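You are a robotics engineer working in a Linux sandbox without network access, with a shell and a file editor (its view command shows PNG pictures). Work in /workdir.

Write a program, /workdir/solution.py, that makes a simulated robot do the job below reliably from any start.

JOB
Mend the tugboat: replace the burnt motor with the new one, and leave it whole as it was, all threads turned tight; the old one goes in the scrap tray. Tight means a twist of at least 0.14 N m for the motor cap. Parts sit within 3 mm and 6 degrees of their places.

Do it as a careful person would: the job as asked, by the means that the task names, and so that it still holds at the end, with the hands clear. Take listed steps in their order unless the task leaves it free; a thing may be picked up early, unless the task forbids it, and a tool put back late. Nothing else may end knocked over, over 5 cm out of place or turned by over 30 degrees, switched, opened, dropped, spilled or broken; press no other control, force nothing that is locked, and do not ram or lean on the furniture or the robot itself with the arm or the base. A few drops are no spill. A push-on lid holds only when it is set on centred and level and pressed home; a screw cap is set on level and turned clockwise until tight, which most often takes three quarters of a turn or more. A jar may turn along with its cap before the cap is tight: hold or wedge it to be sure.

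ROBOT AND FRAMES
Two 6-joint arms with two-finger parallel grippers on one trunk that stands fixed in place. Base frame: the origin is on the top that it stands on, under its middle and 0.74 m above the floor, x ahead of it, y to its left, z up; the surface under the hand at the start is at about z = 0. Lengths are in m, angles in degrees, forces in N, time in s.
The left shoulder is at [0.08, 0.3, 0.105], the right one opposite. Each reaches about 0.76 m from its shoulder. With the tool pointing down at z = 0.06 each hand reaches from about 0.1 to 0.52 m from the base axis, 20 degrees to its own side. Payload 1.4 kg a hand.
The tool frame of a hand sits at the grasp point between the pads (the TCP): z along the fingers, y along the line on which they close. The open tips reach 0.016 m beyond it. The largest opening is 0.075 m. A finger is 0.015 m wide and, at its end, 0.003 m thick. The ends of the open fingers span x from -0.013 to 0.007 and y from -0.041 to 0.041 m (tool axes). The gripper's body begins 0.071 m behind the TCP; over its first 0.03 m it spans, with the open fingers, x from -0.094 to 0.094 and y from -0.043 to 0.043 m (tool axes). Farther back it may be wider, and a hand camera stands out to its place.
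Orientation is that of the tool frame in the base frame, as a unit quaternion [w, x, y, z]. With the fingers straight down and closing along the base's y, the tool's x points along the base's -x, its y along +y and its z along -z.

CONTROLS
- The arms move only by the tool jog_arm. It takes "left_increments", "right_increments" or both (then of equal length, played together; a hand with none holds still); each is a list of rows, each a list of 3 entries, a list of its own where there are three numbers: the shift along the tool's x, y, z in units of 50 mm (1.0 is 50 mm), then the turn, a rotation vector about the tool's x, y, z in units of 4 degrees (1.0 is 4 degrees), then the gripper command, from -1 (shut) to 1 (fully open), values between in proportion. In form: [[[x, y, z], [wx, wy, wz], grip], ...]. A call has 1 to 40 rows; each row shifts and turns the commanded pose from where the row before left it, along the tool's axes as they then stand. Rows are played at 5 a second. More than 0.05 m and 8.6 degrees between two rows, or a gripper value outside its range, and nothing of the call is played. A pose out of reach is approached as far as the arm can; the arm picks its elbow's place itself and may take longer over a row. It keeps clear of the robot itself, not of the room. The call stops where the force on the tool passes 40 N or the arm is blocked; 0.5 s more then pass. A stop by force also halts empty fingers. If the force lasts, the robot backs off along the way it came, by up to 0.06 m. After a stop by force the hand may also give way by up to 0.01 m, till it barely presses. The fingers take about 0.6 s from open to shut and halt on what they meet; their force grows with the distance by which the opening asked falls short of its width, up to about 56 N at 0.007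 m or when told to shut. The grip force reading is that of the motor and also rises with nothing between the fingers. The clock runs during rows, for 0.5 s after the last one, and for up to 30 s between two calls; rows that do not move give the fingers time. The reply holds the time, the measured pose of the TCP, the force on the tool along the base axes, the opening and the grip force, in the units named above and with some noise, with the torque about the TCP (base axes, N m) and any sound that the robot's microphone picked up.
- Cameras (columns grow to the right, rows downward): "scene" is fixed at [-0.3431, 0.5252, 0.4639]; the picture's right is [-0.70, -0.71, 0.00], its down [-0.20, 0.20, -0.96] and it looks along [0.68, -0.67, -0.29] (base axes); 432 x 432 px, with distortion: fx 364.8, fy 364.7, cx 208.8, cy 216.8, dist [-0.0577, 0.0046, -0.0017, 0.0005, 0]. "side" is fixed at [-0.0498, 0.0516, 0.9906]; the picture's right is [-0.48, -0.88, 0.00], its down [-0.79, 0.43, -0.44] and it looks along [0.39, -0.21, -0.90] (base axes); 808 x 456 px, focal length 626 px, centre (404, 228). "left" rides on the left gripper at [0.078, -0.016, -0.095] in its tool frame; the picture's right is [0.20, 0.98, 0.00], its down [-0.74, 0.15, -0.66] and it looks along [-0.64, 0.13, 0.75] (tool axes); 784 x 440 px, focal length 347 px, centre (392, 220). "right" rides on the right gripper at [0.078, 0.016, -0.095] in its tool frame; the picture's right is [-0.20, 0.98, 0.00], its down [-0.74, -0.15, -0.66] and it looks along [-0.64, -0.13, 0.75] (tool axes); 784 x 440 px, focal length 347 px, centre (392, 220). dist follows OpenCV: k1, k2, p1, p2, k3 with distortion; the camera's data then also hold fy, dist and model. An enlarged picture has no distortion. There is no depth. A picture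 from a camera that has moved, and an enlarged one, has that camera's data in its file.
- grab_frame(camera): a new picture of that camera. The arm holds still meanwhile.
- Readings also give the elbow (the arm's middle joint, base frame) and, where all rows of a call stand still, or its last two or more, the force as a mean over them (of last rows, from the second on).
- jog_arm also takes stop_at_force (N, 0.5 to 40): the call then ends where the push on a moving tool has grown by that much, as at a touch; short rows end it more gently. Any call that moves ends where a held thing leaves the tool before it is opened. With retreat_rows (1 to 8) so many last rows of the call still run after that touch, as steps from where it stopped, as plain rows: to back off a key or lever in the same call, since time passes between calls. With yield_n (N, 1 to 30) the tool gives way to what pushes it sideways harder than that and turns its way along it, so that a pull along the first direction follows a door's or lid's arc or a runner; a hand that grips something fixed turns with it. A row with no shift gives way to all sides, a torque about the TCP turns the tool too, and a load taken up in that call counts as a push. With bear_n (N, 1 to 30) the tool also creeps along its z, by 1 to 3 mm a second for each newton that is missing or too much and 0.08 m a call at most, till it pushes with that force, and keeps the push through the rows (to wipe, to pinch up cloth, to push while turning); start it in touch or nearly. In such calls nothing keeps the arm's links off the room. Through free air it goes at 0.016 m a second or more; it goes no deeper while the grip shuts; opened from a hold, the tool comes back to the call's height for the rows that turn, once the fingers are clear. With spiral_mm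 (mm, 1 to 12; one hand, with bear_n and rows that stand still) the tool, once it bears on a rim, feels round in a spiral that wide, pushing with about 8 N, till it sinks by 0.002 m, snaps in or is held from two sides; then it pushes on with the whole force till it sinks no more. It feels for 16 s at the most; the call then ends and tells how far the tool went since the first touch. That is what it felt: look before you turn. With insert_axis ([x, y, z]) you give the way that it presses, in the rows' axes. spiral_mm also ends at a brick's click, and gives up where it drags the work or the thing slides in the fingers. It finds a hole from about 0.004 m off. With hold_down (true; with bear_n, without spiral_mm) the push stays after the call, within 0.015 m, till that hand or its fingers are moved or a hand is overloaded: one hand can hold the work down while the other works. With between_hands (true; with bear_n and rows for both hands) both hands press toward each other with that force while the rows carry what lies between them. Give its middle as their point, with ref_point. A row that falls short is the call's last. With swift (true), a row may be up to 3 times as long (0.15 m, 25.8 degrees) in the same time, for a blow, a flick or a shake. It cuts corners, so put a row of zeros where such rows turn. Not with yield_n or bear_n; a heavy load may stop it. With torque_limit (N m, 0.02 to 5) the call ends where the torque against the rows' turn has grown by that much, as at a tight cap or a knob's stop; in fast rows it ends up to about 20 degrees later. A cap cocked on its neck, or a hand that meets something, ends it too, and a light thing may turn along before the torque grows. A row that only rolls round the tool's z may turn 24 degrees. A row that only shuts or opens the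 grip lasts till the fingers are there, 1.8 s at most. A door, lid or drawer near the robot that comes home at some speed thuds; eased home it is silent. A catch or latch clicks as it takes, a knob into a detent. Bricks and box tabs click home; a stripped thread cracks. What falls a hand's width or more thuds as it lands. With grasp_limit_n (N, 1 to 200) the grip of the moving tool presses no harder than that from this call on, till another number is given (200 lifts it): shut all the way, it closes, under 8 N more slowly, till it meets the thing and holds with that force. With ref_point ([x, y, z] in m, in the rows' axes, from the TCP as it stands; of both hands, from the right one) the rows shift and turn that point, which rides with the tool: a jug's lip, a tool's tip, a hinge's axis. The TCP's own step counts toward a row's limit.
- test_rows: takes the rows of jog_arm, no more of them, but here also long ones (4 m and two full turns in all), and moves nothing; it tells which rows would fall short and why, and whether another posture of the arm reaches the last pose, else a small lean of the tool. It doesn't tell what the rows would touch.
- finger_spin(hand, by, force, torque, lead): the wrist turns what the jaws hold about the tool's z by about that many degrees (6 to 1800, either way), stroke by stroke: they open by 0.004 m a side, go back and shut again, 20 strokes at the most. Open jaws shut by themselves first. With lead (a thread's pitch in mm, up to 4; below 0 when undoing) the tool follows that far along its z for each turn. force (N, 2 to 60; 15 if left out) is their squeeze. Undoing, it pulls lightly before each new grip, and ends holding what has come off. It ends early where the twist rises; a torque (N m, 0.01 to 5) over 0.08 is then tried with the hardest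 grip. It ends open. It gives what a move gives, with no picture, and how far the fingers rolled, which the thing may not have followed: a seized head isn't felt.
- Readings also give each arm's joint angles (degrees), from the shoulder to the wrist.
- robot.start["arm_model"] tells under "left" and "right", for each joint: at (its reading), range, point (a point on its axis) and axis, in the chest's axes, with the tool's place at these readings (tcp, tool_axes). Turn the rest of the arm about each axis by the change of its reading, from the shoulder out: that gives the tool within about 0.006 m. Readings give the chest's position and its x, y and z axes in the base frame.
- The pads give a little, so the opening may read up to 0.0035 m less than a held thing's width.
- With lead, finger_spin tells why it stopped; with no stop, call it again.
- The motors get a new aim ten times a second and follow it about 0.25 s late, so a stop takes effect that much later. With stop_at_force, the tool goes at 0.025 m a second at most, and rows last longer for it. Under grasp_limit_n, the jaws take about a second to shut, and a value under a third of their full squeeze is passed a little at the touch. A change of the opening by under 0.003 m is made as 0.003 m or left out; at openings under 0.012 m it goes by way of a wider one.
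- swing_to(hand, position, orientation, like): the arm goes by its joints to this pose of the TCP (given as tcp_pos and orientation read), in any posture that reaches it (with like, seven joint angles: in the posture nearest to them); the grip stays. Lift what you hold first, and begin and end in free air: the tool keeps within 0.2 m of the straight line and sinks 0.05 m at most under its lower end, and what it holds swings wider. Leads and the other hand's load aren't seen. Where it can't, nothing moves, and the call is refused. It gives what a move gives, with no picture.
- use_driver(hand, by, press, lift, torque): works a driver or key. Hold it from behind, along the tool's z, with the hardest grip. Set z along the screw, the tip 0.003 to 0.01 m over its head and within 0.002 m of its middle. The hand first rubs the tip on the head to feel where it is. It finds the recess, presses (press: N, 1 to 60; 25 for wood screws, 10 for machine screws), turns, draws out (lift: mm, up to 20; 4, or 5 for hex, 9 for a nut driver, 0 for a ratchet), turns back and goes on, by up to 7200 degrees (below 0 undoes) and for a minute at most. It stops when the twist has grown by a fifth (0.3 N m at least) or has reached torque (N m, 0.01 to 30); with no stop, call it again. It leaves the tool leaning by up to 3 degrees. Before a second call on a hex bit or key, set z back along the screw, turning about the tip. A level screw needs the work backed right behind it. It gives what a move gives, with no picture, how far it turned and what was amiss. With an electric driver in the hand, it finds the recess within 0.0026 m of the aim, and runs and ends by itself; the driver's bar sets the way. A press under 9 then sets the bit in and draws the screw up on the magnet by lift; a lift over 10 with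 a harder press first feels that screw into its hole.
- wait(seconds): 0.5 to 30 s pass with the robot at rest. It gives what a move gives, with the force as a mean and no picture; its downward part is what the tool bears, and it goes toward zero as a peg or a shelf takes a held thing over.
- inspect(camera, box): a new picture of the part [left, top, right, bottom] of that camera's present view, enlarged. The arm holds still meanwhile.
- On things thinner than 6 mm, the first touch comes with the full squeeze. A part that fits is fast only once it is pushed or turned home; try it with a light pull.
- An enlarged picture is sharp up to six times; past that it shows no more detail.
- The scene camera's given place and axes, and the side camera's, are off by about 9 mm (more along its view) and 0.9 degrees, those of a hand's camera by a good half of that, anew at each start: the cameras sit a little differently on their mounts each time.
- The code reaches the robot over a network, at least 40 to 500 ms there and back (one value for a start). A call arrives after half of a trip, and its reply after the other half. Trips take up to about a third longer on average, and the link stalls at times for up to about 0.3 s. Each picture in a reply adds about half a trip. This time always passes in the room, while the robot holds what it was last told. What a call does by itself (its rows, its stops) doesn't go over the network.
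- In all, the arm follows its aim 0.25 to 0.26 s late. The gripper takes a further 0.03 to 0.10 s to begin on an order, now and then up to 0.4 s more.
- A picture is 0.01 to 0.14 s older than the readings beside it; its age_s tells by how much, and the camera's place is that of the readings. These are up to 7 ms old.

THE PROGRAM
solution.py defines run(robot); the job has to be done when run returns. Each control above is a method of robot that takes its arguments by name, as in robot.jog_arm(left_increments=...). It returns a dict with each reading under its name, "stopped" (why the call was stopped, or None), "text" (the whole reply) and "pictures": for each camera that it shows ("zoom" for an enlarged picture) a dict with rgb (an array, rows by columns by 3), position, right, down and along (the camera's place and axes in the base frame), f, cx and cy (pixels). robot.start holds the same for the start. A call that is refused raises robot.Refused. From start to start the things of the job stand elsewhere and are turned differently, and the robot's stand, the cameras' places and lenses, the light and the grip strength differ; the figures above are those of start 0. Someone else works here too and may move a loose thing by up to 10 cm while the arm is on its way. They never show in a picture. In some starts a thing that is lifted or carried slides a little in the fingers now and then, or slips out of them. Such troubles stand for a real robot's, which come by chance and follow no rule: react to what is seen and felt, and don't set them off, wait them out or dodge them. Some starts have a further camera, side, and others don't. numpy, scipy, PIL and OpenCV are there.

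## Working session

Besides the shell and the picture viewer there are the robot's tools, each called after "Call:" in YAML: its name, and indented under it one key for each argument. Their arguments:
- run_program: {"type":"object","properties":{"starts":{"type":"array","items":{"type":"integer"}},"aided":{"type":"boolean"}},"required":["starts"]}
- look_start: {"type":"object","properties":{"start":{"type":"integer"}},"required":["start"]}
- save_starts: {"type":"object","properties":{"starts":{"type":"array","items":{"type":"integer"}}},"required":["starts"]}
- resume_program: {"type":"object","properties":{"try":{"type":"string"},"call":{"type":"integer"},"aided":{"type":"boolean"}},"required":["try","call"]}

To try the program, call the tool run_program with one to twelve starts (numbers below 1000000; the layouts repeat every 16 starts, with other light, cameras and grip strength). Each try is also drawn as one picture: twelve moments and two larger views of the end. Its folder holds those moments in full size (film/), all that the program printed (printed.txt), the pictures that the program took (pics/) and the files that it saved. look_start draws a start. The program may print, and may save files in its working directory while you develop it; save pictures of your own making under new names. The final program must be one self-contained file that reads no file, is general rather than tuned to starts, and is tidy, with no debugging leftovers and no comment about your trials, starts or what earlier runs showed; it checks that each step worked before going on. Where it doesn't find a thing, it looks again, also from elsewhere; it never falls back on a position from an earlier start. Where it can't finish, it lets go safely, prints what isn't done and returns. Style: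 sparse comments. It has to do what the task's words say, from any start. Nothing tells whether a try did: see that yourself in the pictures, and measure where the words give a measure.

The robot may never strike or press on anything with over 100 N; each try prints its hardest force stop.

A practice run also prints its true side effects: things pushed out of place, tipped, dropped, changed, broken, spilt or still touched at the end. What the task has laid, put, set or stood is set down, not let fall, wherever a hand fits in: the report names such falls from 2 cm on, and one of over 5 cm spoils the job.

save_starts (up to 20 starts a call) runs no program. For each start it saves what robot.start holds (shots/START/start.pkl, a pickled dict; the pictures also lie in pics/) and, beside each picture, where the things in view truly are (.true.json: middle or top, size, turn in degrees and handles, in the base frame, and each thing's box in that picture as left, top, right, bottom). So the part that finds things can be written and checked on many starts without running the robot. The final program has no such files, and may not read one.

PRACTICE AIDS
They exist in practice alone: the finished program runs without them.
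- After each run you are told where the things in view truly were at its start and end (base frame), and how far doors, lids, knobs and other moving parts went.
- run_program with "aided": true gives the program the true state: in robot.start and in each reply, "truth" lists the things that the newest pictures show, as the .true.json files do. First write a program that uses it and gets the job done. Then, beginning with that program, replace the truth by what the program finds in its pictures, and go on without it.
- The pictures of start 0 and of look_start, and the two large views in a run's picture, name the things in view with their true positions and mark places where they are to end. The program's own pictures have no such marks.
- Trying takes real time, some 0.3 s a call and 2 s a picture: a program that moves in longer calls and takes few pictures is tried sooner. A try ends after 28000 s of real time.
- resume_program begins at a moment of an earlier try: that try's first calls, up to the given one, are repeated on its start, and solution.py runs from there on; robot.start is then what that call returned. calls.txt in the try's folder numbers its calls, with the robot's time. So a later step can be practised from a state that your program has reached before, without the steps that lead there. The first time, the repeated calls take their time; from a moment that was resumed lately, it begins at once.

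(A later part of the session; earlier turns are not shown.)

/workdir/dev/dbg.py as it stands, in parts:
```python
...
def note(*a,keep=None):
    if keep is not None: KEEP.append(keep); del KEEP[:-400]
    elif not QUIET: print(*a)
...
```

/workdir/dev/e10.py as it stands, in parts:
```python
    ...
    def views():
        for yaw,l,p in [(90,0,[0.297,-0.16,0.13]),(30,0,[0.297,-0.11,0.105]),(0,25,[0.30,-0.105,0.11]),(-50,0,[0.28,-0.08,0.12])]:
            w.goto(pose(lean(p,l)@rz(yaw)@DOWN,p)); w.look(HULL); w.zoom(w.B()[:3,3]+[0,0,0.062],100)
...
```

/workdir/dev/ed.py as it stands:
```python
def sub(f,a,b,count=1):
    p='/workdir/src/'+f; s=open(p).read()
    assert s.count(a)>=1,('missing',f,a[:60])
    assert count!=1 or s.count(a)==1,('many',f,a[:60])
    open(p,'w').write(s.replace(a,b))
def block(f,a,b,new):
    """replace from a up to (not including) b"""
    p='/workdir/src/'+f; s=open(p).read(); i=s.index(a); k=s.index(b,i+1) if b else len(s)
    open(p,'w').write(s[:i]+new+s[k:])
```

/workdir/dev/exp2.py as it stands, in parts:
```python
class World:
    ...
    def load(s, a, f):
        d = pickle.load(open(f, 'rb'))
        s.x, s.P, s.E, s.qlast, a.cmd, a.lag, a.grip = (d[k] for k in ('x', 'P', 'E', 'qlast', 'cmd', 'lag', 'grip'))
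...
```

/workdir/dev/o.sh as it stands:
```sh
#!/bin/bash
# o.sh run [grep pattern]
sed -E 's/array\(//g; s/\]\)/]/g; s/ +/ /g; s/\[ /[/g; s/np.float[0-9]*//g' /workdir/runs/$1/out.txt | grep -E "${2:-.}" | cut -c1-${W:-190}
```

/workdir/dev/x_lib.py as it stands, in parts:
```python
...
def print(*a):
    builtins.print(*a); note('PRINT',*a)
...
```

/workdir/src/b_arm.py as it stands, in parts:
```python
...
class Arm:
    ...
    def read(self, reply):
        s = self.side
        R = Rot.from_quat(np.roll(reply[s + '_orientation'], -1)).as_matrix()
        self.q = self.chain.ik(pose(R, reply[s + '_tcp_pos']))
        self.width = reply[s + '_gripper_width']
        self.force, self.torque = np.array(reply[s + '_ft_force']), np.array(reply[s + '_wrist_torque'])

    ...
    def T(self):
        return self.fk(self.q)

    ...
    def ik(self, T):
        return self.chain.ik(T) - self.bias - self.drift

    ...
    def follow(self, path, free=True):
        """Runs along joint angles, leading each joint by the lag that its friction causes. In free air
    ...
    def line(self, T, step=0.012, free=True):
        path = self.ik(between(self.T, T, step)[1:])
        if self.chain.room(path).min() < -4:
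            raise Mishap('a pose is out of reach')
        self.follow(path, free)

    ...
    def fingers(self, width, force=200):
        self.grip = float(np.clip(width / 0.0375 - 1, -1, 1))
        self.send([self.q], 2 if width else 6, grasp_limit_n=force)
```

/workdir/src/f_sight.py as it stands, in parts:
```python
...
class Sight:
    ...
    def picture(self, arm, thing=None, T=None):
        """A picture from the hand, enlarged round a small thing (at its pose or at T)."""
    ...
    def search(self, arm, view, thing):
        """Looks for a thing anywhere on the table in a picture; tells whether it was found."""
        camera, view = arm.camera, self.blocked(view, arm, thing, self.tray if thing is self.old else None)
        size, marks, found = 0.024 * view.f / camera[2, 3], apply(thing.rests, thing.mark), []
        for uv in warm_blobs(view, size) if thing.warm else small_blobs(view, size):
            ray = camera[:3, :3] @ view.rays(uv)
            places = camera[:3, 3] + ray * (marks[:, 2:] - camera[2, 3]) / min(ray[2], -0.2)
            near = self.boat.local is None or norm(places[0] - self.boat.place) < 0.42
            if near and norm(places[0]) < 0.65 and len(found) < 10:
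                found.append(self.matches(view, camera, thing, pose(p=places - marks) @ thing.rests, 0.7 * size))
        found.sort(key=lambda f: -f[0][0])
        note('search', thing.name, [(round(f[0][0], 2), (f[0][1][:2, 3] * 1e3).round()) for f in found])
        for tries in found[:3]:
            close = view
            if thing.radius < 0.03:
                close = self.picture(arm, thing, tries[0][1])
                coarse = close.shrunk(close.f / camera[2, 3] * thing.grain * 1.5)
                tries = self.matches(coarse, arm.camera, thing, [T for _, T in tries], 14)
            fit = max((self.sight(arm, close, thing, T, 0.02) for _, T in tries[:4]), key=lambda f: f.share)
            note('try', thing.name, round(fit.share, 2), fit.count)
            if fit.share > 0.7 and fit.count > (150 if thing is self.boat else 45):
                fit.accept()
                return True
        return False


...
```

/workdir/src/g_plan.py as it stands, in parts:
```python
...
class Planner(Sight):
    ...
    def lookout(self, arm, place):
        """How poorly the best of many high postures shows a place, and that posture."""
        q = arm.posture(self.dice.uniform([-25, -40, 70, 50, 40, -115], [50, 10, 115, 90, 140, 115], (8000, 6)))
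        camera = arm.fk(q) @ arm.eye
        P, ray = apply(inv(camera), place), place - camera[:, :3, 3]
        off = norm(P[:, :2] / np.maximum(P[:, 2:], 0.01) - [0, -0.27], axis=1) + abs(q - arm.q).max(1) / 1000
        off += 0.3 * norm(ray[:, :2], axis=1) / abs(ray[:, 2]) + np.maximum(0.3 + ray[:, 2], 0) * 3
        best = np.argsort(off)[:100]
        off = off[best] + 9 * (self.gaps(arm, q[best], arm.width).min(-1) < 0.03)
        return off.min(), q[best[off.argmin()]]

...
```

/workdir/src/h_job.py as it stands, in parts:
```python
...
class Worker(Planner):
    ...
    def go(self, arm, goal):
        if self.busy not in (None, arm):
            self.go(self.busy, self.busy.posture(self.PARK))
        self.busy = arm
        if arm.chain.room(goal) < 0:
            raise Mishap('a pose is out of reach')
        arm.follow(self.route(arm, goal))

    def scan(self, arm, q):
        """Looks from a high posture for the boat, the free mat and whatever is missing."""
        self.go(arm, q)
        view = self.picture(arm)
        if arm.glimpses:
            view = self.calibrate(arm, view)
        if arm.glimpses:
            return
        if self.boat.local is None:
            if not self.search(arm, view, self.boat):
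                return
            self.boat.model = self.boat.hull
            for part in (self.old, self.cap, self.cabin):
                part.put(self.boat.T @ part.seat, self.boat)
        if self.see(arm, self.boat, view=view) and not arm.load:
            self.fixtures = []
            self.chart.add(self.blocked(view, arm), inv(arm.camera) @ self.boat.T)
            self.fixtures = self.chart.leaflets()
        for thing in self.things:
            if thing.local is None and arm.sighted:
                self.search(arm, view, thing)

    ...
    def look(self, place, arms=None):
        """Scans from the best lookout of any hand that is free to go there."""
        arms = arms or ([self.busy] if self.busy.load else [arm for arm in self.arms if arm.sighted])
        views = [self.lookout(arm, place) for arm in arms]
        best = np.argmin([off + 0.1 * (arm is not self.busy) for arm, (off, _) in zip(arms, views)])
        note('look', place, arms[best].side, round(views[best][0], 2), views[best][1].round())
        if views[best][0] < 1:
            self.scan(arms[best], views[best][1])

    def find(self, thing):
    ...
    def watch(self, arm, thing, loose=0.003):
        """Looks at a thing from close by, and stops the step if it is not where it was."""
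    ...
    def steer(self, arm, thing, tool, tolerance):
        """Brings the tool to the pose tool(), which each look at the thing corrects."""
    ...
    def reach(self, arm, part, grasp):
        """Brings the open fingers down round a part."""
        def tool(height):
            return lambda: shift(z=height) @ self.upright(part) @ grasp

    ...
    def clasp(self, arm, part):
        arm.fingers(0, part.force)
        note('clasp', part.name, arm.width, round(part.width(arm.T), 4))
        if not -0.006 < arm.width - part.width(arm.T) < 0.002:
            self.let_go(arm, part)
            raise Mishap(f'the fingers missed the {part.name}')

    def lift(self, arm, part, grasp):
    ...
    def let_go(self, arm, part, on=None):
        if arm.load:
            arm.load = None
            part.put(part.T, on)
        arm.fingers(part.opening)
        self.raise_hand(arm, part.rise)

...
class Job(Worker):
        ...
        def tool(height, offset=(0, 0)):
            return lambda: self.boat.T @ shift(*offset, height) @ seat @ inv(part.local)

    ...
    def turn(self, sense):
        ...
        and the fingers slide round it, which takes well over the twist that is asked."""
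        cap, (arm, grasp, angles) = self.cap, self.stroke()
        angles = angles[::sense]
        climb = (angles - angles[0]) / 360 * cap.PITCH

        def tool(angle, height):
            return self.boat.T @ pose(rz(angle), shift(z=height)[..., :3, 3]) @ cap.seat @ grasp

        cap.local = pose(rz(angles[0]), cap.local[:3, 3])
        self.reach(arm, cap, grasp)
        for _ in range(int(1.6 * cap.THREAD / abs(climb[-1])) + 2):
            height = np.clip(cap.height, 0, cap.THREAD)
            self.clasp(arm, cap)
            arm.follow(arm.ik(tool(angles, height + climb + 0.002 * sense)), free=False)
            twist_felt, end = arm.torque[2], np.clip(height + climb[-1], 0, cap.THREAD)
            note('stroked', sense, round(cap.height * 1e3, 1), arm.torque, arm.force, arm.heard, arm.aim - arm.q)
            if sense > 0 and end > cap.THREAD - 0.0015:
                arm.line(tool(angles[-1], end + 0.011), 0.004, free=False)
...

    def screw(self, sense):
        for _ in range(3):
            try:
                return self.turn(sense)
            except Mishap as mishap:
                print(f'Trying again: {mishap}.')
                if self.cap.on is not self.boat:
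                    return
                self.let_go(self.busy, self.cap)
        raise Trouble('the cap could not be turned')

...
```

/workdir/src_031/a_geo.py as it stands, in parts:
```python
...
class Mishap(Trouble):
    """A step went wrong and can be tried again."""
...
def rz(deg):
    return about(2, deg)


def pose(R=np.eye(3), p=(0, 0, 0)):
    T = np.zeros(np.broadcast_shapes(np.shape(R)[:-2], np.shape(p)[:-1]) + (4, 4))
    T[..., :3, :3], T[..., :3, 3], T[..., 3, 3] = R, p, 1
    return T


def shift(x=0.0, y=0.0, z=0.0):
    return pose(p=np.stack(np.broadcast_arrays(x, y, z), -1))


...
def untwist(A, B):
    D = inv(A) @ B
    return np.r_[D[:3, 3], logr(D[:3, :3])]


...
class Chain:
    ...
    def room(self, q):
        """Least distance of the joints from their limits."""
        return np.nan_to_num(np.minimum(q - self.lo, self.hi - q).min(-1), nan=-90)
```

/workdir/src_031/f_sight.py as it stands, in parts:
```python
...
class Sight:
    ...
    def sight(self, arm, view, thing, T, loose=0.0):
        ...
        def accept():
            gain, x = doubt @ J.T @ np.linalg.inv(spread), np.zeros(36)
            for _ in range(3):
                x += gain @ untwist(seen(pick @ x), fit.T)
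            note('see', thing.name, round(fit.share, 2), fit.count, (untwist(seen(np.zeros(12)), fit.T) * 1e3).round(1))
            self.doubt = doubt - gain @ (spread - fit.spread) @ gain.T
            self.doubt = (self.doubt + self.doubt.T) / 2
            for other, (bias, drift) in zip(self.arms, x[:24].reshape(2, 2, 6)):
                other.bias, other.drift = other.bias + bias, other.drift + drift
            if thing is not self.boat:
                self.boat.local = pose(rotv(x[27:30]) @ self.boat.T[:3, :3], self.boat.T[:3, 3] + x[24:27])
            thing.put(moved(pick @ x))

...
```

View /tmp/a.png

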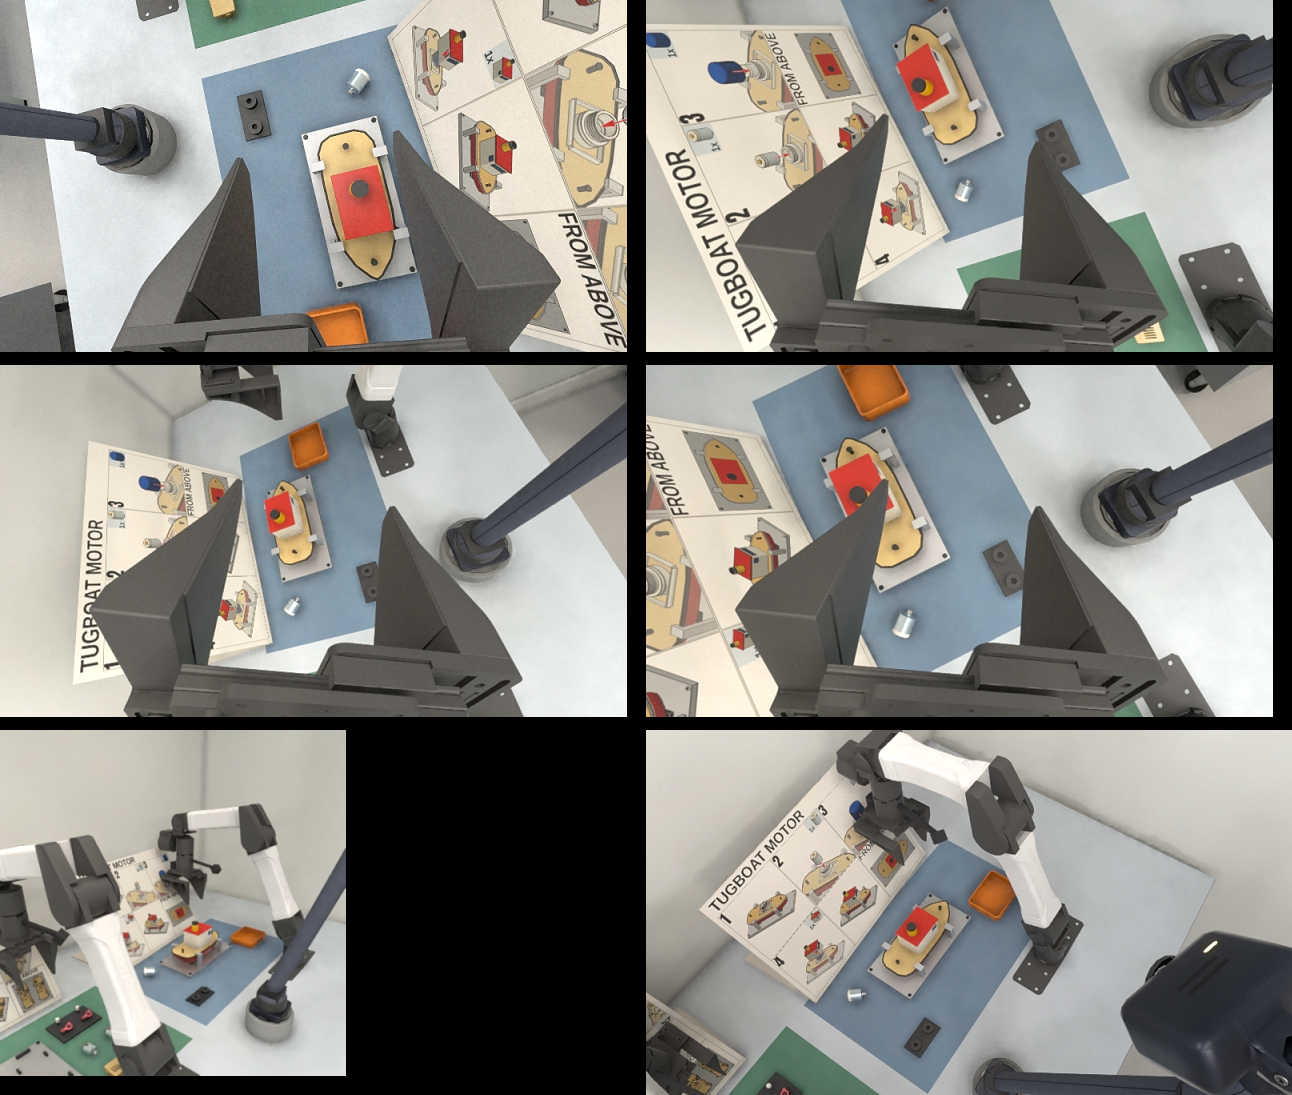

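```bash
cd /workdir; for r in 033_start38 033_start39; do echo == $r; W=170 dev/o.sh $r 'robot:|PRINT|STEP|stroked|insert|press|seated|pulled|choose|stroke |set |clasp [cbn]a?[abue]|miss|unseen|real' | sed 's/heard: pop//; s/TRUE [0-9]* //' ; done
```

```text
== 033_start38
[0] STEP find the boat, the tray and the new motor
[0] real 0 cpu 0
[15] STEP take the cabin off
[15] real 53 cpu 18
[15] choose cabin left 0 0 0.9 0.6 72
[26] clasp cabin 0.0525 0.0545 [0.297, -0.01, 0.08] 0 [0.044, 0.116]
[27] robot: 
[33] set cabin [0.72 -0.69 -0.28 0.95 -5.28 -5.11] [0.9 -0.5 7.4] [0.174, -0.06, 0.036] 1 [0.0, 0.073]
[36] STEP unscrew the cap
[36] real 86 cpu 23
[36] stroke 4.0 left -10.0 [300 495]
[50] clasp cap 0.0383 0.0392 [0.297, -0.01, 0.071] 0 [0.056, 0.085]
[52] stroked 1 0.5 [-0.32 -0.12 -0.11] [-1.5 -0.5 -1. ]  [0.26 -1.75 -0.62 0.78 -1.7 -1.4 ] [0.297, -0.01, 0.072] 0 [0.057, 0.086]
[63] clasp cap 0.038 0.0397 [0.297, -0.01, 0.072] 0 [0.057, 0.086]
[65] stroked 1 2.2 [-0.26 -0.06 -0.14] [0.6 -0.7 -1.3]  [0.33 -1.41 -1.1 1.13 -1.1 -1.14] [0.297, -0.01, 0.073] 0 [0.058, 0.087]
[82] clasp cap 0.0383 0.0395 [0.297, -0.01, 0.073] 0 [0.058, 0.087]
[84] stroked 1 2.9 [-0.39 -0.25 -0.11] [-2.2 0.8 -3.7]  [0.23 -1.68 -0.94 0.94 -1.27 -1.47] [0.297, -0.01, 0.074] 0 [0.059, 0.088]
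[101] clasp cap 0.038 0.0392 [0.297, -0.01, 0.074] 0 [0.059, 0.088]
[103] stroked 1 3.9 [-0.3 -0.04 -0.11] [-0.1 0.9 -2.7]  [0.27 -1.57 -0.9 0.75 -1.37 -1.21] [0.297, -0.01, 0.075] 0 [0.06, 0.089]
[104] pulled 0.5984295766570391 [-7.1 8.9 -11.4]
[124] clasp cap 0.0383 0.0395 [0.297, -0.01, 0.075] 0 [0.06, 0.089]
[126] stroked 1 4.9 [-0.24 -0.07 -0.12] [-0.2 -0.4 -3.1]  [0.32 -1.31 -1.38 1.26 -1.14 -0.9 ] [0.297, -0.01, 0.076] 0 [0.061, 0.091]
[127] pulled -0.4890054332466476 [-6.6 9.4 -13.5]
[135] clasp cap 0.038 0.0394 [0.297, -0.01, 0.076] 0 [0.061, 0.09]
[137] stroked 1 6.0 [-0.08 0.03 -0.08] [-0.2 0. -3.4]  [0.39 -1.23 -0.94 1.01 -0.85 -0.94] [0.297, -0.01, 0.078] 0 [0.063, 0.093]
[138] pulled 7.785354815170425 [0.2 1.1 -3.9]
[140] STEP set the cap aside
[140] real 292 cpu 35
[145] set cap [-0.3 1.87 0.17 4.28 1.26 -0.81] [-2.4 0.3 10.3] [0.146, 0.084, 0.015] 1 [0.0, 0.03]
[148] STEP put the burnt motor in the tray
[148] real 309 cpu 37
[148] choose burnt motor right 9 2 1.4 1.0 1
[163] clasp burnt motor 0.0229 0.0241 [0.297, -0.01, 0.063] 1 [0.045, 0.081]
[170] set burnt motor [1.77 -0.18 0.17 -3.95 -6.54 -0.44] [-2.8 1.8 10.6] [0.227, -0.196, 0.021] 1 [0.004, 0.039]
[173] STEP put the new motor in
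[173] real 351 cpu 41
[173] choose new motor right 3 1 1.1 0.4 1
[189] clasp new motor 0.0229 0.024 [0.307, 0.181, 0.018] 0 [0.0, 0.035]
[209] insert new motor [0. 0.] [-0.39 -0.17] 12.5 [0.5 -2.1 5.9] [0.297, -0.009, 0.075] 1 [0.057, 0.093]
[212] insert new motor [0.2 0.08] [-0.91 0.32] 14.6 [0.5 -2. 5.9] [0.298, -0.007, 0.077] 0 [0.059, 0.095]
[215] insert new motor [0.65 -0.08] [0.18 -0.3 ] 7.8 [0.8 -1.7 3.1] [0.297, -0.01, 0.071] 0 [0.053, 0.088]
[222] seated new motor [-0.35 -0.13 0.33 -2.63 -0.37 -5.53] [0.297, -0.01, 0.063] 0 [0.046, 0.081]
[222] STEP set the cap on
[222] real 425 cpu 49
[222] choose cap right 4 0 1.3 0.7 1
[230] clasp cap 0.0383 0.0393 [0.146, 0.084, 0.015] 1 [0.0, 0.03]
[250] insert cap [0. 0.] [0.21 0.37] 9.6 [2.7 -0.6 5.8] [0.298, -0.01, 0.08] 0 [0.065, 0.094]
[253] insert cap [-0.1 -0.18] [0.11 0.09] 6.1 [2.1 -0.3 7.1] [0.297, -0.01, 0.077] 0 [0.062, 0.091]
[260] seated cap [-0.34 -0.68 6.61 1.19 -2.54 -10.37] [0.297, -0.01, 0.077] 0 [0.062, 0.091]
[260] STEP turn the cap tight
[260] real 481 cpu 55
[260] stroke 3.8 right -10.0 [40 235]
[271] clasp cap 0.0383 0.0393 [0.297, -0.01, 0.077] 0 [0.062, 0.091]
[273] stroked -1 7.0 [0.03 -0.04 0.11] [4. 7.4 2.8] [-0.63 -1.04 1.24 0.94 1.02 1.35] [0.297, -0.01, 0.075] 0 [0.061, 0.09]
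[284] clasp cap 0.0383 0.0394 [0.297, -0.01, 0.075] 0 [0.061, 0.09]
[286] stroked -1 5.9 [0.07 -0.08 0.14] [2. 5.4 0.5] [-0.48 -1.14 1.02 0.97 1.02 1.16] [0.297, -0.01, 0.074] 0 [0.06, 0.089]
[294] clasp cap 0.0383 0.0395 [0.297, -0.01, 0.074] 0 [0.06, 0.089]
[296] stroked -1 4.9 [0.03 -0.1 0.13] [3.8 7.1 1.4] [-0.47 -1.11 0.6 1.22 1.1 1.04] [0.297, -0.01, 0.073] 0 [0.059, 0.088]
[310] clasp cap 0.0383 0.0393 [0.297, -0.01, 0.073] 0 [0.059, 0.088]
[312] stroked -1 1.1 [-0.02 -0.11 0.1 ] [3.4 5.9 2.2] [-0.5 -1.26 1.07 0.81 1.07 1.31] [0.297, -0.01, 0.072] 0 [0.058, 0.087]
[323] clasp cap 0.0383 0.0392 [0.297, -0.01, 0.072] 0 [0.058, 0.087]
[325] stroked -1 1.0 [-0.22 0.02 0.11] [1.9 5.9 0.2] [-0.52 -1.16 0.78 0.86 0.97 1.08] [0.297, -0.01, 0.071] 0 [0.057, 0.086]
[336] clasp cap 0.0383 0.0393 [0.297, -0.01, 0.071] 0 [0.057, 0.086]
[338] stroked -1 1.5 [-0.1 0.09 0.53] [5.9 6.4 0.3] [-0.43 -1.4 1.07 1.05 0.94 2.95] [0.297, -0.01, 0.071] 0 [0.056, 0.085]
[346] clasp cap 0.0383 0.0392 [0.297, -0.01, 0.071] 0 [0.056, 0.085]
[347] robot: stopped in row 24 (right hand): the held thing left the tool; the commanded pose is now the measured one
[347] PRINT Trying again: the arm was stopped on its way.
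[349] stroke 3.8 right -20.0 [40 235]
[360] clasp cap 0.0383 0.0393 [0.297, -0.01, 0.071] 0 [0.056, 0.085]
[362] stroked -1 0.6 [0.1 -0.16 0.55] [-3.7 -9. 0.5] [0.09 2.09 -1.05 1.7 -1.95 3.7 ] [0.297, -0.01, 0.071] 0 [0.056, 0.085]
[365] STEP put the cabin back
[365] real 718 cpu 64
[365] choose cabin right 0 6 0.9 0.3 1
[373] clasp cabin 0.0525 0.0544 [0.174, -0.06, 0.036] 0 [0.0, 0.072]
[393] insert cabin [0. 0.] [-0.24 -0.67] 1.1 [2.4 -2.3 4.8] [0.297, -0.01, 0.081] 0 [0.045, 0.117]
[397] press 14 [-0.2 0.2 12.6] [0.03 0.04 -0.02] [0.87 0.7 0.64 -1.17 6.98 0.19]
[398] press 18 [0. -0.3 15.8] [0.01 0.02 -0.03] [1.59 0.69 1.13 -2.53 8.44 0.41]
[399] press 22 [-1.2 -0.3 20.7] [0.11 -0.03 -0.02] [2.13 1.09 1.46 -3.61 10.1 2.06]
[400] press 26 [-0.1 0.4 22.8] [0.1 -0.08 -0.05] [4.68 2.57 2.88 -10.28 20.11 3.17]
[401] robot: heard: snap
[401] press 30 [0.8 1.3 26.4] [0.28 -0.03 0.02] heard: snap [6.82 2.96 6.7 -16.4 30.55 7.13]
[406] seated cabin [-0.32 -0.46 -0.6 -6.32 -3.49 -4.3 ] [0.297, -0.01, 0.08] 0 [0.044, 0.116]
[406] PRINT The tugboat is mended.
[407] real 789 cpu 70
== 033_start39
[0] STEP find the boat, the tray and the new motor
[0] real 0 cpu 1
[7] miss [-0.07 -0.29 0.23 -2.27 -0.59 0.11]
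[12] STEP take the cabin off
[12] real 40 cpu 12
[12] choose cabin left 0 0 0.8 0.5 72
[30] clasp cabin 0.0525 0.0542 [0.297, 0.04, 0.08] 0 [0.044, 0.116]
[31] robot: 
[37] set cabin [-0.34 0.45 0.36 0.16 -2.52 4.08] [-0.5 0. 6.7] [0.178, -0.012, 0.036] 1 [0.0, 0.073]
[40] STEP unscrew the cap
[40] real 83 cpu 18
[40] stroke 3.7 left -20.0 [305 500]
[51] clasp cap 0.0385 0.0393 [0.297, 0.04, 0.071] 0 [0.056, 0.085]
[53] stroked 1 0.4 [-0.01 0.03 -0.14] [-3.1 8.8 -3.3]  [-0.41 1.01 -1.31 1.57 0.54 -1.29] [0.297, 0.04, 0.072] 0 [0.057, 0.086]
[70] clasp cap 0.0382 0.0392 [0.297, 0.04, 0.072] 0 [0.057, 0.086]
[72] stroked 1 1.8 [-0.19 -0.1 -0.12] [-4.9 9.7 -5.1]  [-0.31 0.69 -0.99 1.11 0.83 -0.74] [0.297, 0.04, 0.073] 0 [0.058, 0.087]
[83] clasp cap 0.0385 0.0398 [0.297, 0.04, 0.073] 0 [0.058, 0.087]
[85] stroked 1 3.1 [-0.06 -0.07 -0.12] [-3.5 7.7 -0.2]  [-0.38 1.48 -1.3 1.72 0.63 -1.34] [0.297, 0.04, 0.074] 0 [0.059, 0.088]
[93] clasp cap 0.0382 0.0393 [0.297, 0.04, 0.074] 0 [0.059, 0.088]
[95] stroked 1 3.9 [-0.07 -0.12 -0.13] [-5.8 7.7 -1.3]  [-0.41 1.1 -1.14 1.44 0.58 -1.22] [0.297, 0.04, 0.075] 0 [0.06, 0.089]
[96] pulled 2.0398342509393705 [-5.3 9.3 -11.5]
[107] clasp cap 0.0382 0.0392 [0.297, 0.04, 0.075] 0 [0.06, 0.089]
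[109] stroked 1 4.8 [-0.22 -0.02 -0.11] [-3.9 8.5 -0.8]  [-0.46 1.02 -1.04 1.33 0.28 -0.88] [0.297, 0.04, 0.076] 0 [0.061, 0.09]
[110] pulled 0.7147453222425132 [-3.4 7.5 -11.5]
[118] clasp cap 0.0382 0.0394 [0.297, 0.04, 0.076] 0 [0.061, 0.09]
[120] stroked 1 5.8 [-0.02 -0.1 -0.06] [-3.8 6.9 -2.8]  [-0.39 1.45 -1.34 1.65 0.38 -1.09] [0.297, 0.04, 0.078] 1 [0.063, 0.093]
[121] pulled 10.592908002566459 [0.3 -0.5 -4.2]
[123] STEP set the cap aside
[123] real 276 cpu 26
[125] unseen boat 0.0 0
[128] set cap [-0.94 0.43 -0.72 3.53 7.77 -1.69] [-0.6 0.8 11.6] [0.292, 0.226, 0.015] 1 [0.0, 0.03]
[131] STEP put the burnt motor in the tray
[131] real 292 cpu 27
[131] choose burnt motor left 2 1 1.1 0.7 1
[142] clasp burnt motor 0.0229 0.024 [0.297, 0.04, 0.063] 0 [0.046, 0.081]
[149] set burnt motor [3.81 0.69 1.2 6.68 -17.59 -0.44] [0.1 -0.7 6.1] [0.233, -0.15, 0.022] 1 [0.004, 0.039]
[152] STEP put the new motor in
[152] real 332 cpu 31
[152] choose new motor left 23 20 5.5 1.8 225
[168] clasp new motor 0.0341 0.0349 [0.39, 0.028, 0.012] 91 [-0.005, 0.029]
[171] miss [-0.84 -0.53 -1.96 2.86 0.39 -1.16]
[175] set new motor [1.22 2.56 -0.93 -0. -1.82 -12.81] [2.4 -2. 7.6] [0.153, 0.129, 0.012] 89 [-0.005, 0.028]
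[178] choose new motor left 0 6 2.9 1.3 1
[190] clasp new motor 0.0226 0.024 [0.151, 0.13, 0.012] 90 [-0.005, 0.029]
[210] insert new motor [0. 0.] [0.71 -1.82] 9.6 [-0.4 -0.8 3. ] [0.296, 0.041, 0.078] 3 [0.06, 0.096]
[217] seated new motor [-1.25 -0.12 1.28 -0.89 43.82 5.62] [0.297, 0.04, 0.063] 0 [0.046, 0.081]
[217] STEP set the cap on
[217] real 454 cpu 45
[217] choose cap left 18 0 1.3 0.7 1
[227] clasp cap 0.0382 0.0394 [0.292, 0.226, 0.015] 0 [0.0, 0.029]
[244] insert cap [0. 0.] [-0.47 2.31] 10.7 [0.1 -0.5 7.3] [0.299, 0.04, 0.081] 1 [0.066, 0.096]
[247] insert cap [0.24 -1.16] [1.43 -1.75] 10.4 [-1.4 -0.2 6.7] [0.296, 0.037, 0.08] 1 [0.066, 0.095]
[250] insert cap [-0.48 -0.28] [1.63 -1.33] 10.5 [0.8 -1.9 9.2] [0.296, 0.037, 0.081] 0 [0.066, 0.095]
[253] insert cap [-1.29 0.38] [2. -0.57] 10.4 [2.7 -3.8 11.2] [0.297, 0.037, 0.08] 0 [0.066, 0.095]
[256] insert cap [-2.29 0.67] [1.92 -0.15] 10.7 [0.1 -2.8 8.7] [0.297, 0.038, 0.081] 1 [0.066, 0.096]
[259] insert cap [-3.25 0.74] [1.37 0.46] 10.7 [2.3 -3.3 9.9] [0.298, 0.038, 0.081] 1 [0.066, 0.096]
[262] insert cap [-3.94 0.51] [-0.89 -0.34] 6.5 [-0.9 -1.3 7.3] [0.297, 0.04, 0.077] 0 [0.062, 0.091]
[269] seated cap [0.36 1.46 6.69 3.52 -6.01 -11.24] [0.297, 0.04, 0.077] 0 [0.062, 0.091]
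[269] STEP turn the cap tight
[269] real 546 cpu 53
[269] stroke 3.8 left -20.0 [305 500]
[292] clasp cap 0.0382 0.0394 [0.297, 0.04, 0.077] 0 [0.062, 0.091]
[294] stroked -1 6.5 [0.22 0.19 0.12] [-6.2 3.8 -0.2]  [0.24 1.3 -1.39 1.47 -1.22 1.81] [0.297, 0.04, 0.075] 0 [0.061, 0.09]
[314] clasp cap 0.0385 0.0396 [0.297, 0.04, 0.075] 0 [0.061, 0.09]
[316] stroked -1 5.4 [0.3 0.23 0.17] [-5.6 2.8 0.4]  [0.2 1.3 -1.68 1.82 -0.94 1.28] [0.297, 0.04, 0.074] 0 [0.06, 0.089]
[324] clasp cap 0.0382 0.0394 [0.297, 0.04, 0.074] 0 [0.06, 0.089]
[326] stroked -1 4.3 [0.17 0.14 0.1 ] [-6.5 4.1 0.6]  [0.2 1.44 -1.5 1.58 -1.54 1.42] [0.297, 0.04, 0.073] 0 [0.059, 0.088]
[334] clasp cap 0.0385 0.0394 [0.297, 0.04, 0.073] 0 [0.059, 0.088]
[336] stroked -1 3.2 [-0.04 0.07 0.12] [-5.9 4.1 -0.8]  [0.25 1.39 -1.32 1.4 -1.33 1.31] [0.297, 0.04, 0.072] 0 [0.058, 0.087]
[344] clasp cap 0.0382 0.0398 [0.297, 0.04, 0.072] 0 [0.058, 0.087]
[346] stroked -1 2.3 [0.15 0.06 0.12] [-7.2 3.5 0. ]  [0.24 1.41 -1.29 1.39 -1.23 1.21] [0.297, 0.04, 0.071] 0 [0.057, 0.086]
[366] clasp cap 0.0385 0.0393 [0.297, 0.04, 0.071] 0 [0.057, 0.086]
[368] stroked -1 1.2 [-0.05 0.05 0.48] [-5.6 5.6 0.5]  [-0.34 1.32 -0.43 1.05 -0.51 3.03] [0.297, 0.04, 0.071] 0 [0.056, 0.085]
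[376] clasp cap 0.0382 0.0393 [0.297, 0.04, 0.071] 0 [0.056, 0.085]
[378] stroked -1 0.4 [0.04 0. 0.51] [-7.1 4.2 0.2]  [-0.01 1.34 -1.01 1.65 -0.91 3.29] [0.297, 0.04, 0.071] 0 [0.056, 0.085]
[381] STEP put the cabin back
[381] real 797 cpu 62
[381] choose cabin left 0 0 0.9 0.4 1
[384] unseen cabin 0.25 62
[384] PRINT Trying again: the cabin is not where it was.
[387] choose cabin left 0 0 0.9 0.3 1
[395] clasp cabin 0.0525 0.0541 [0.116, -0.018, 0.036] 0 [0.0, 0.072]
[415] insert cabin [0. 0.] [-0.59 1.23] 4.5 [-1.1 0.5 4.8] [0.298, 0.042, 0.085] 0 [0.049, 0.121]
[418] insert cabin [0.3 -0.61] [0.58 -0.07] 1.1 [1. -2. 4.8] [0.297, 0.041, 0.081] 0 [0.045, 0.118]
[422] press 14 [-3.4 2.6 10.8] [0.08 0.04 -0.02] [1.64 -0.41 0.98 5.17 5.82 -2.58]
[423] press 18 [-0.9 -0.1 15.5] [0.16 0.1 0.05] [1.97 -0.7 1.27 7.93 5.84 -3.12]
[424] press 22 [-1.6 1.4 19.7] [-0.03 0.04 -0.03] [2.45 -1.82 1.74 9.54 10.32 -2.09]
[425] robot: heard: snap
[425] press 26 [-1.8 -0.1 21.7] [-0.28 -0.35 0.06] heard: snap [5.1 -3.33 5.11 20.22 19.02 -5.78]
[430] seated cabin [0.72 -0.16 -0.97 -7.81 1.75 2.32] [0.297, 0.04, 0.08] 0 [0.044, 0.116]
[430] PRINT The tugboat is mended.
[431] real 890 cpu 71
```

```bash
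cd /workdir; python3 - <<'E'
import pickle
for r in ('033_start35','033_start38'):
    log=pickle.load(open(f'runs/{r}/log.pkl','rb'))
    for l in log:
        if l['r'].get('stopped'):
            s='left' if 'left_increments' in l['kw'] else 'right'
            print(r,l['n'],repr(l['r']['stopped']),l['r'][s+'_wrist_torque'],l['r'][s+'_gripper_width'],len(l['kw'][s+'_increments']))
print(log[346]['r']['text'])
import numpy as np
t={}
for l in log:
    k=l['name']; t.setdefault(k,[]).append(l['real'])
for k,v in t.items(): print(k,len(v),sum(v))
print(log[-1]['r'].get('time'))
E
```

```text
033_start35 418 'stopped in row 34 (left hand): the held thing left the tool; the commanded pose is now the measured one' [0.02, 0.03, 0.05] 0.0 40
033_start35 444 'stopped in row 29 (left hand): the held thing left the tool; the commanded pose is now the measured one' [0.01, 0.02, 0.03] 0.0003 40
033_start35 476 'stopped in row 23 (left hand): the held thing left the tool; the commanded pose is now the measured one' [0.09, 0.09, 0.06] 0.0 40
033_start38 347 'stopped in row 24 (right hand): the held thing left the tool; the commanded pose is now the measured one' [0.05, -0.05, 0.06] 0.0026 40
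time: 645.2
left_tcp_pos: [0.2224, 0.3007, 0.2159]
left_orientation: [0.201, 0.0, 0.98, -0.001]
left_ft_force: [-1.1, 0.4, 0.1]
left_wrist_torque: [-0.02, 0.02, 0.04]
left_gripper_width: 0.06
left_grip_force: 0.1
left_joint angles: [-0.4, -30.2, 0.0, 105.3, 81.8, 89.8, -0.4]
left_elbow: [-0.053, 0.2989, 0.3331]
right_tcp_pos: [0.3209, 0.0023, 0.0789]
right_orientation: [0.129, -0.315, 0.94, 0.039]
right_ft_force: [0.3, -0.7, -0.5]
right_wrist_torque: [0.05, -0.05, 0.06]
right_gripper_width: 0.0026
right_grip_force: 1.4
right_joint angles: [49.4, 24.0, 0.0, 85.2, 55.7, 93.7, 11.9]
right_elbow: [0.1429, -0.203, 0.3459]
right joints allow a turn about the tool's z of: [110.0, -130.0]
chest position: [-0.0, -0.0, 0.1049]
chest axes: [[1.0, 0.0, 0.0], [0.0, 1.0, 0.0], [0.0, 0.0, 1.0]]
stopped in row 24 (right hand): the held thing left the tool; the commanded pose is now the measured one
grab_frame 98 89.96113538742065
jog_arm 227 525.464959859848
inspect 82 90.08939790725708
737.7
```

```bash
cd /workdir; cp -r src src_033; cat > /tmp/e.py <<'E'
exec(open('/workdir/dev/ed.py').read())
sub('g_plan.py',"""        best = np.argsort(off)[:100]
""","""        best = np.argsort(off + 9 * (arm.chain.room(q) < 3))[:100]
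""")
sub('f_sight.py',"""            if thing.radius < 0.03:
""","""            if thing is not self.boat:
""")
block('h_job.py',"        cap.local = pose(rz(angles[0]), cap.local[:3, 3])\n","    def screw(",'''        cap.local, hard = pose(rz(angles[0]), cap.local[:3, 3]), 0
        self.reach(arm, cap, grasp)
        for _ in range(int(1.6 * cap.THREAD / abs(climb[-1])) + 2):
            height = np.clip(cap.height, 0, cap.THREAD)
            self.clasp(arm, cap)
            for piece in np.array_split(np.arange(len(angles)), 1 if sense > 0 else len(angles) // 7 + 1):
                arm.follow(arm.ik(tool(angles[piece], height + climb[piece] + 0.002 * sense)), free=False)
                angle, end = angles[piece[-1]], np.clip(height + climb[piece[-1]], 0, cap.THREAD)
                hard = hard + 1 + (arm.torque[2] > 0.45) if sense < 0 and arm.torque[2] > 0.3 else 0
                note('stroked', sense, angle, round(cap.height * 1e3, 1), arm.torque, arm.force, (untwist(tool(angle, end), arm.T)[:3] * 1e3).round(1))
                if hard > 1:
                    break
            if sense > 0 and end > cap.THREAD - 0.0015:
                arm.line(tool(angle, end + 0.011), 0.004, free=False)
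                rose = arm.T[2, 3] - tool(angle, end)[2, 3]
                note('pulled', rose * 1e3, arm.force)
                if rose > 0.005:
                    cap.local = pose(rz(angle)) @ cap.seat @ shift(z=end)
                    return self.lift(arm, cap, grasp)
            cap.local = pose(rz(angles[0])) @ cap.seat @ shift(z=end)
            if hard > 1:
                self.let_go(arm, cap)
                self.watch(arm, cap)
                note('seated', 'cap', cap.height * 1e3)
                if cap.height > 0.003:
                    raise Mishap('the cap jammed before it was down')
                return
            arm.line(tool(angle, end), free=False)
            arm.fingers(cap.opening)
            arm.follow(arm.ik(tool(angles[::-2], end)))
            self.steer(arm, cap, lambda: tool(angles[0], np.clip(cap.height, 0, cap.THREAD)), 0.0014)
        self.let_go(arm, cap)
        raise Mishap('the cap did not come off' if sense > 0 else 'the cap did not get tight')

''')
sub('h_job.py',"""        if views[best][0] < 1:
            self.scan(arms[best], views[best][1])
""","""        if views[best][0] < 1:
            self.scan(arms[best], views[best][1])
""")
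sub('h_job.py',"""        self.go(arm, q)
        view = self.picture(arm)
        if arm.glimpses:
            view = self""","""        try:
            self.go(arm, q)
        except Mishap as mishap:
            return print(f'A look was left out: {mishap}.')
        view = self.picture(arm)
        if arm.glimpses:
            view = self""")
E
python3 /tmp/e.py && dev/mk.sh
```

```text
(no output)
```

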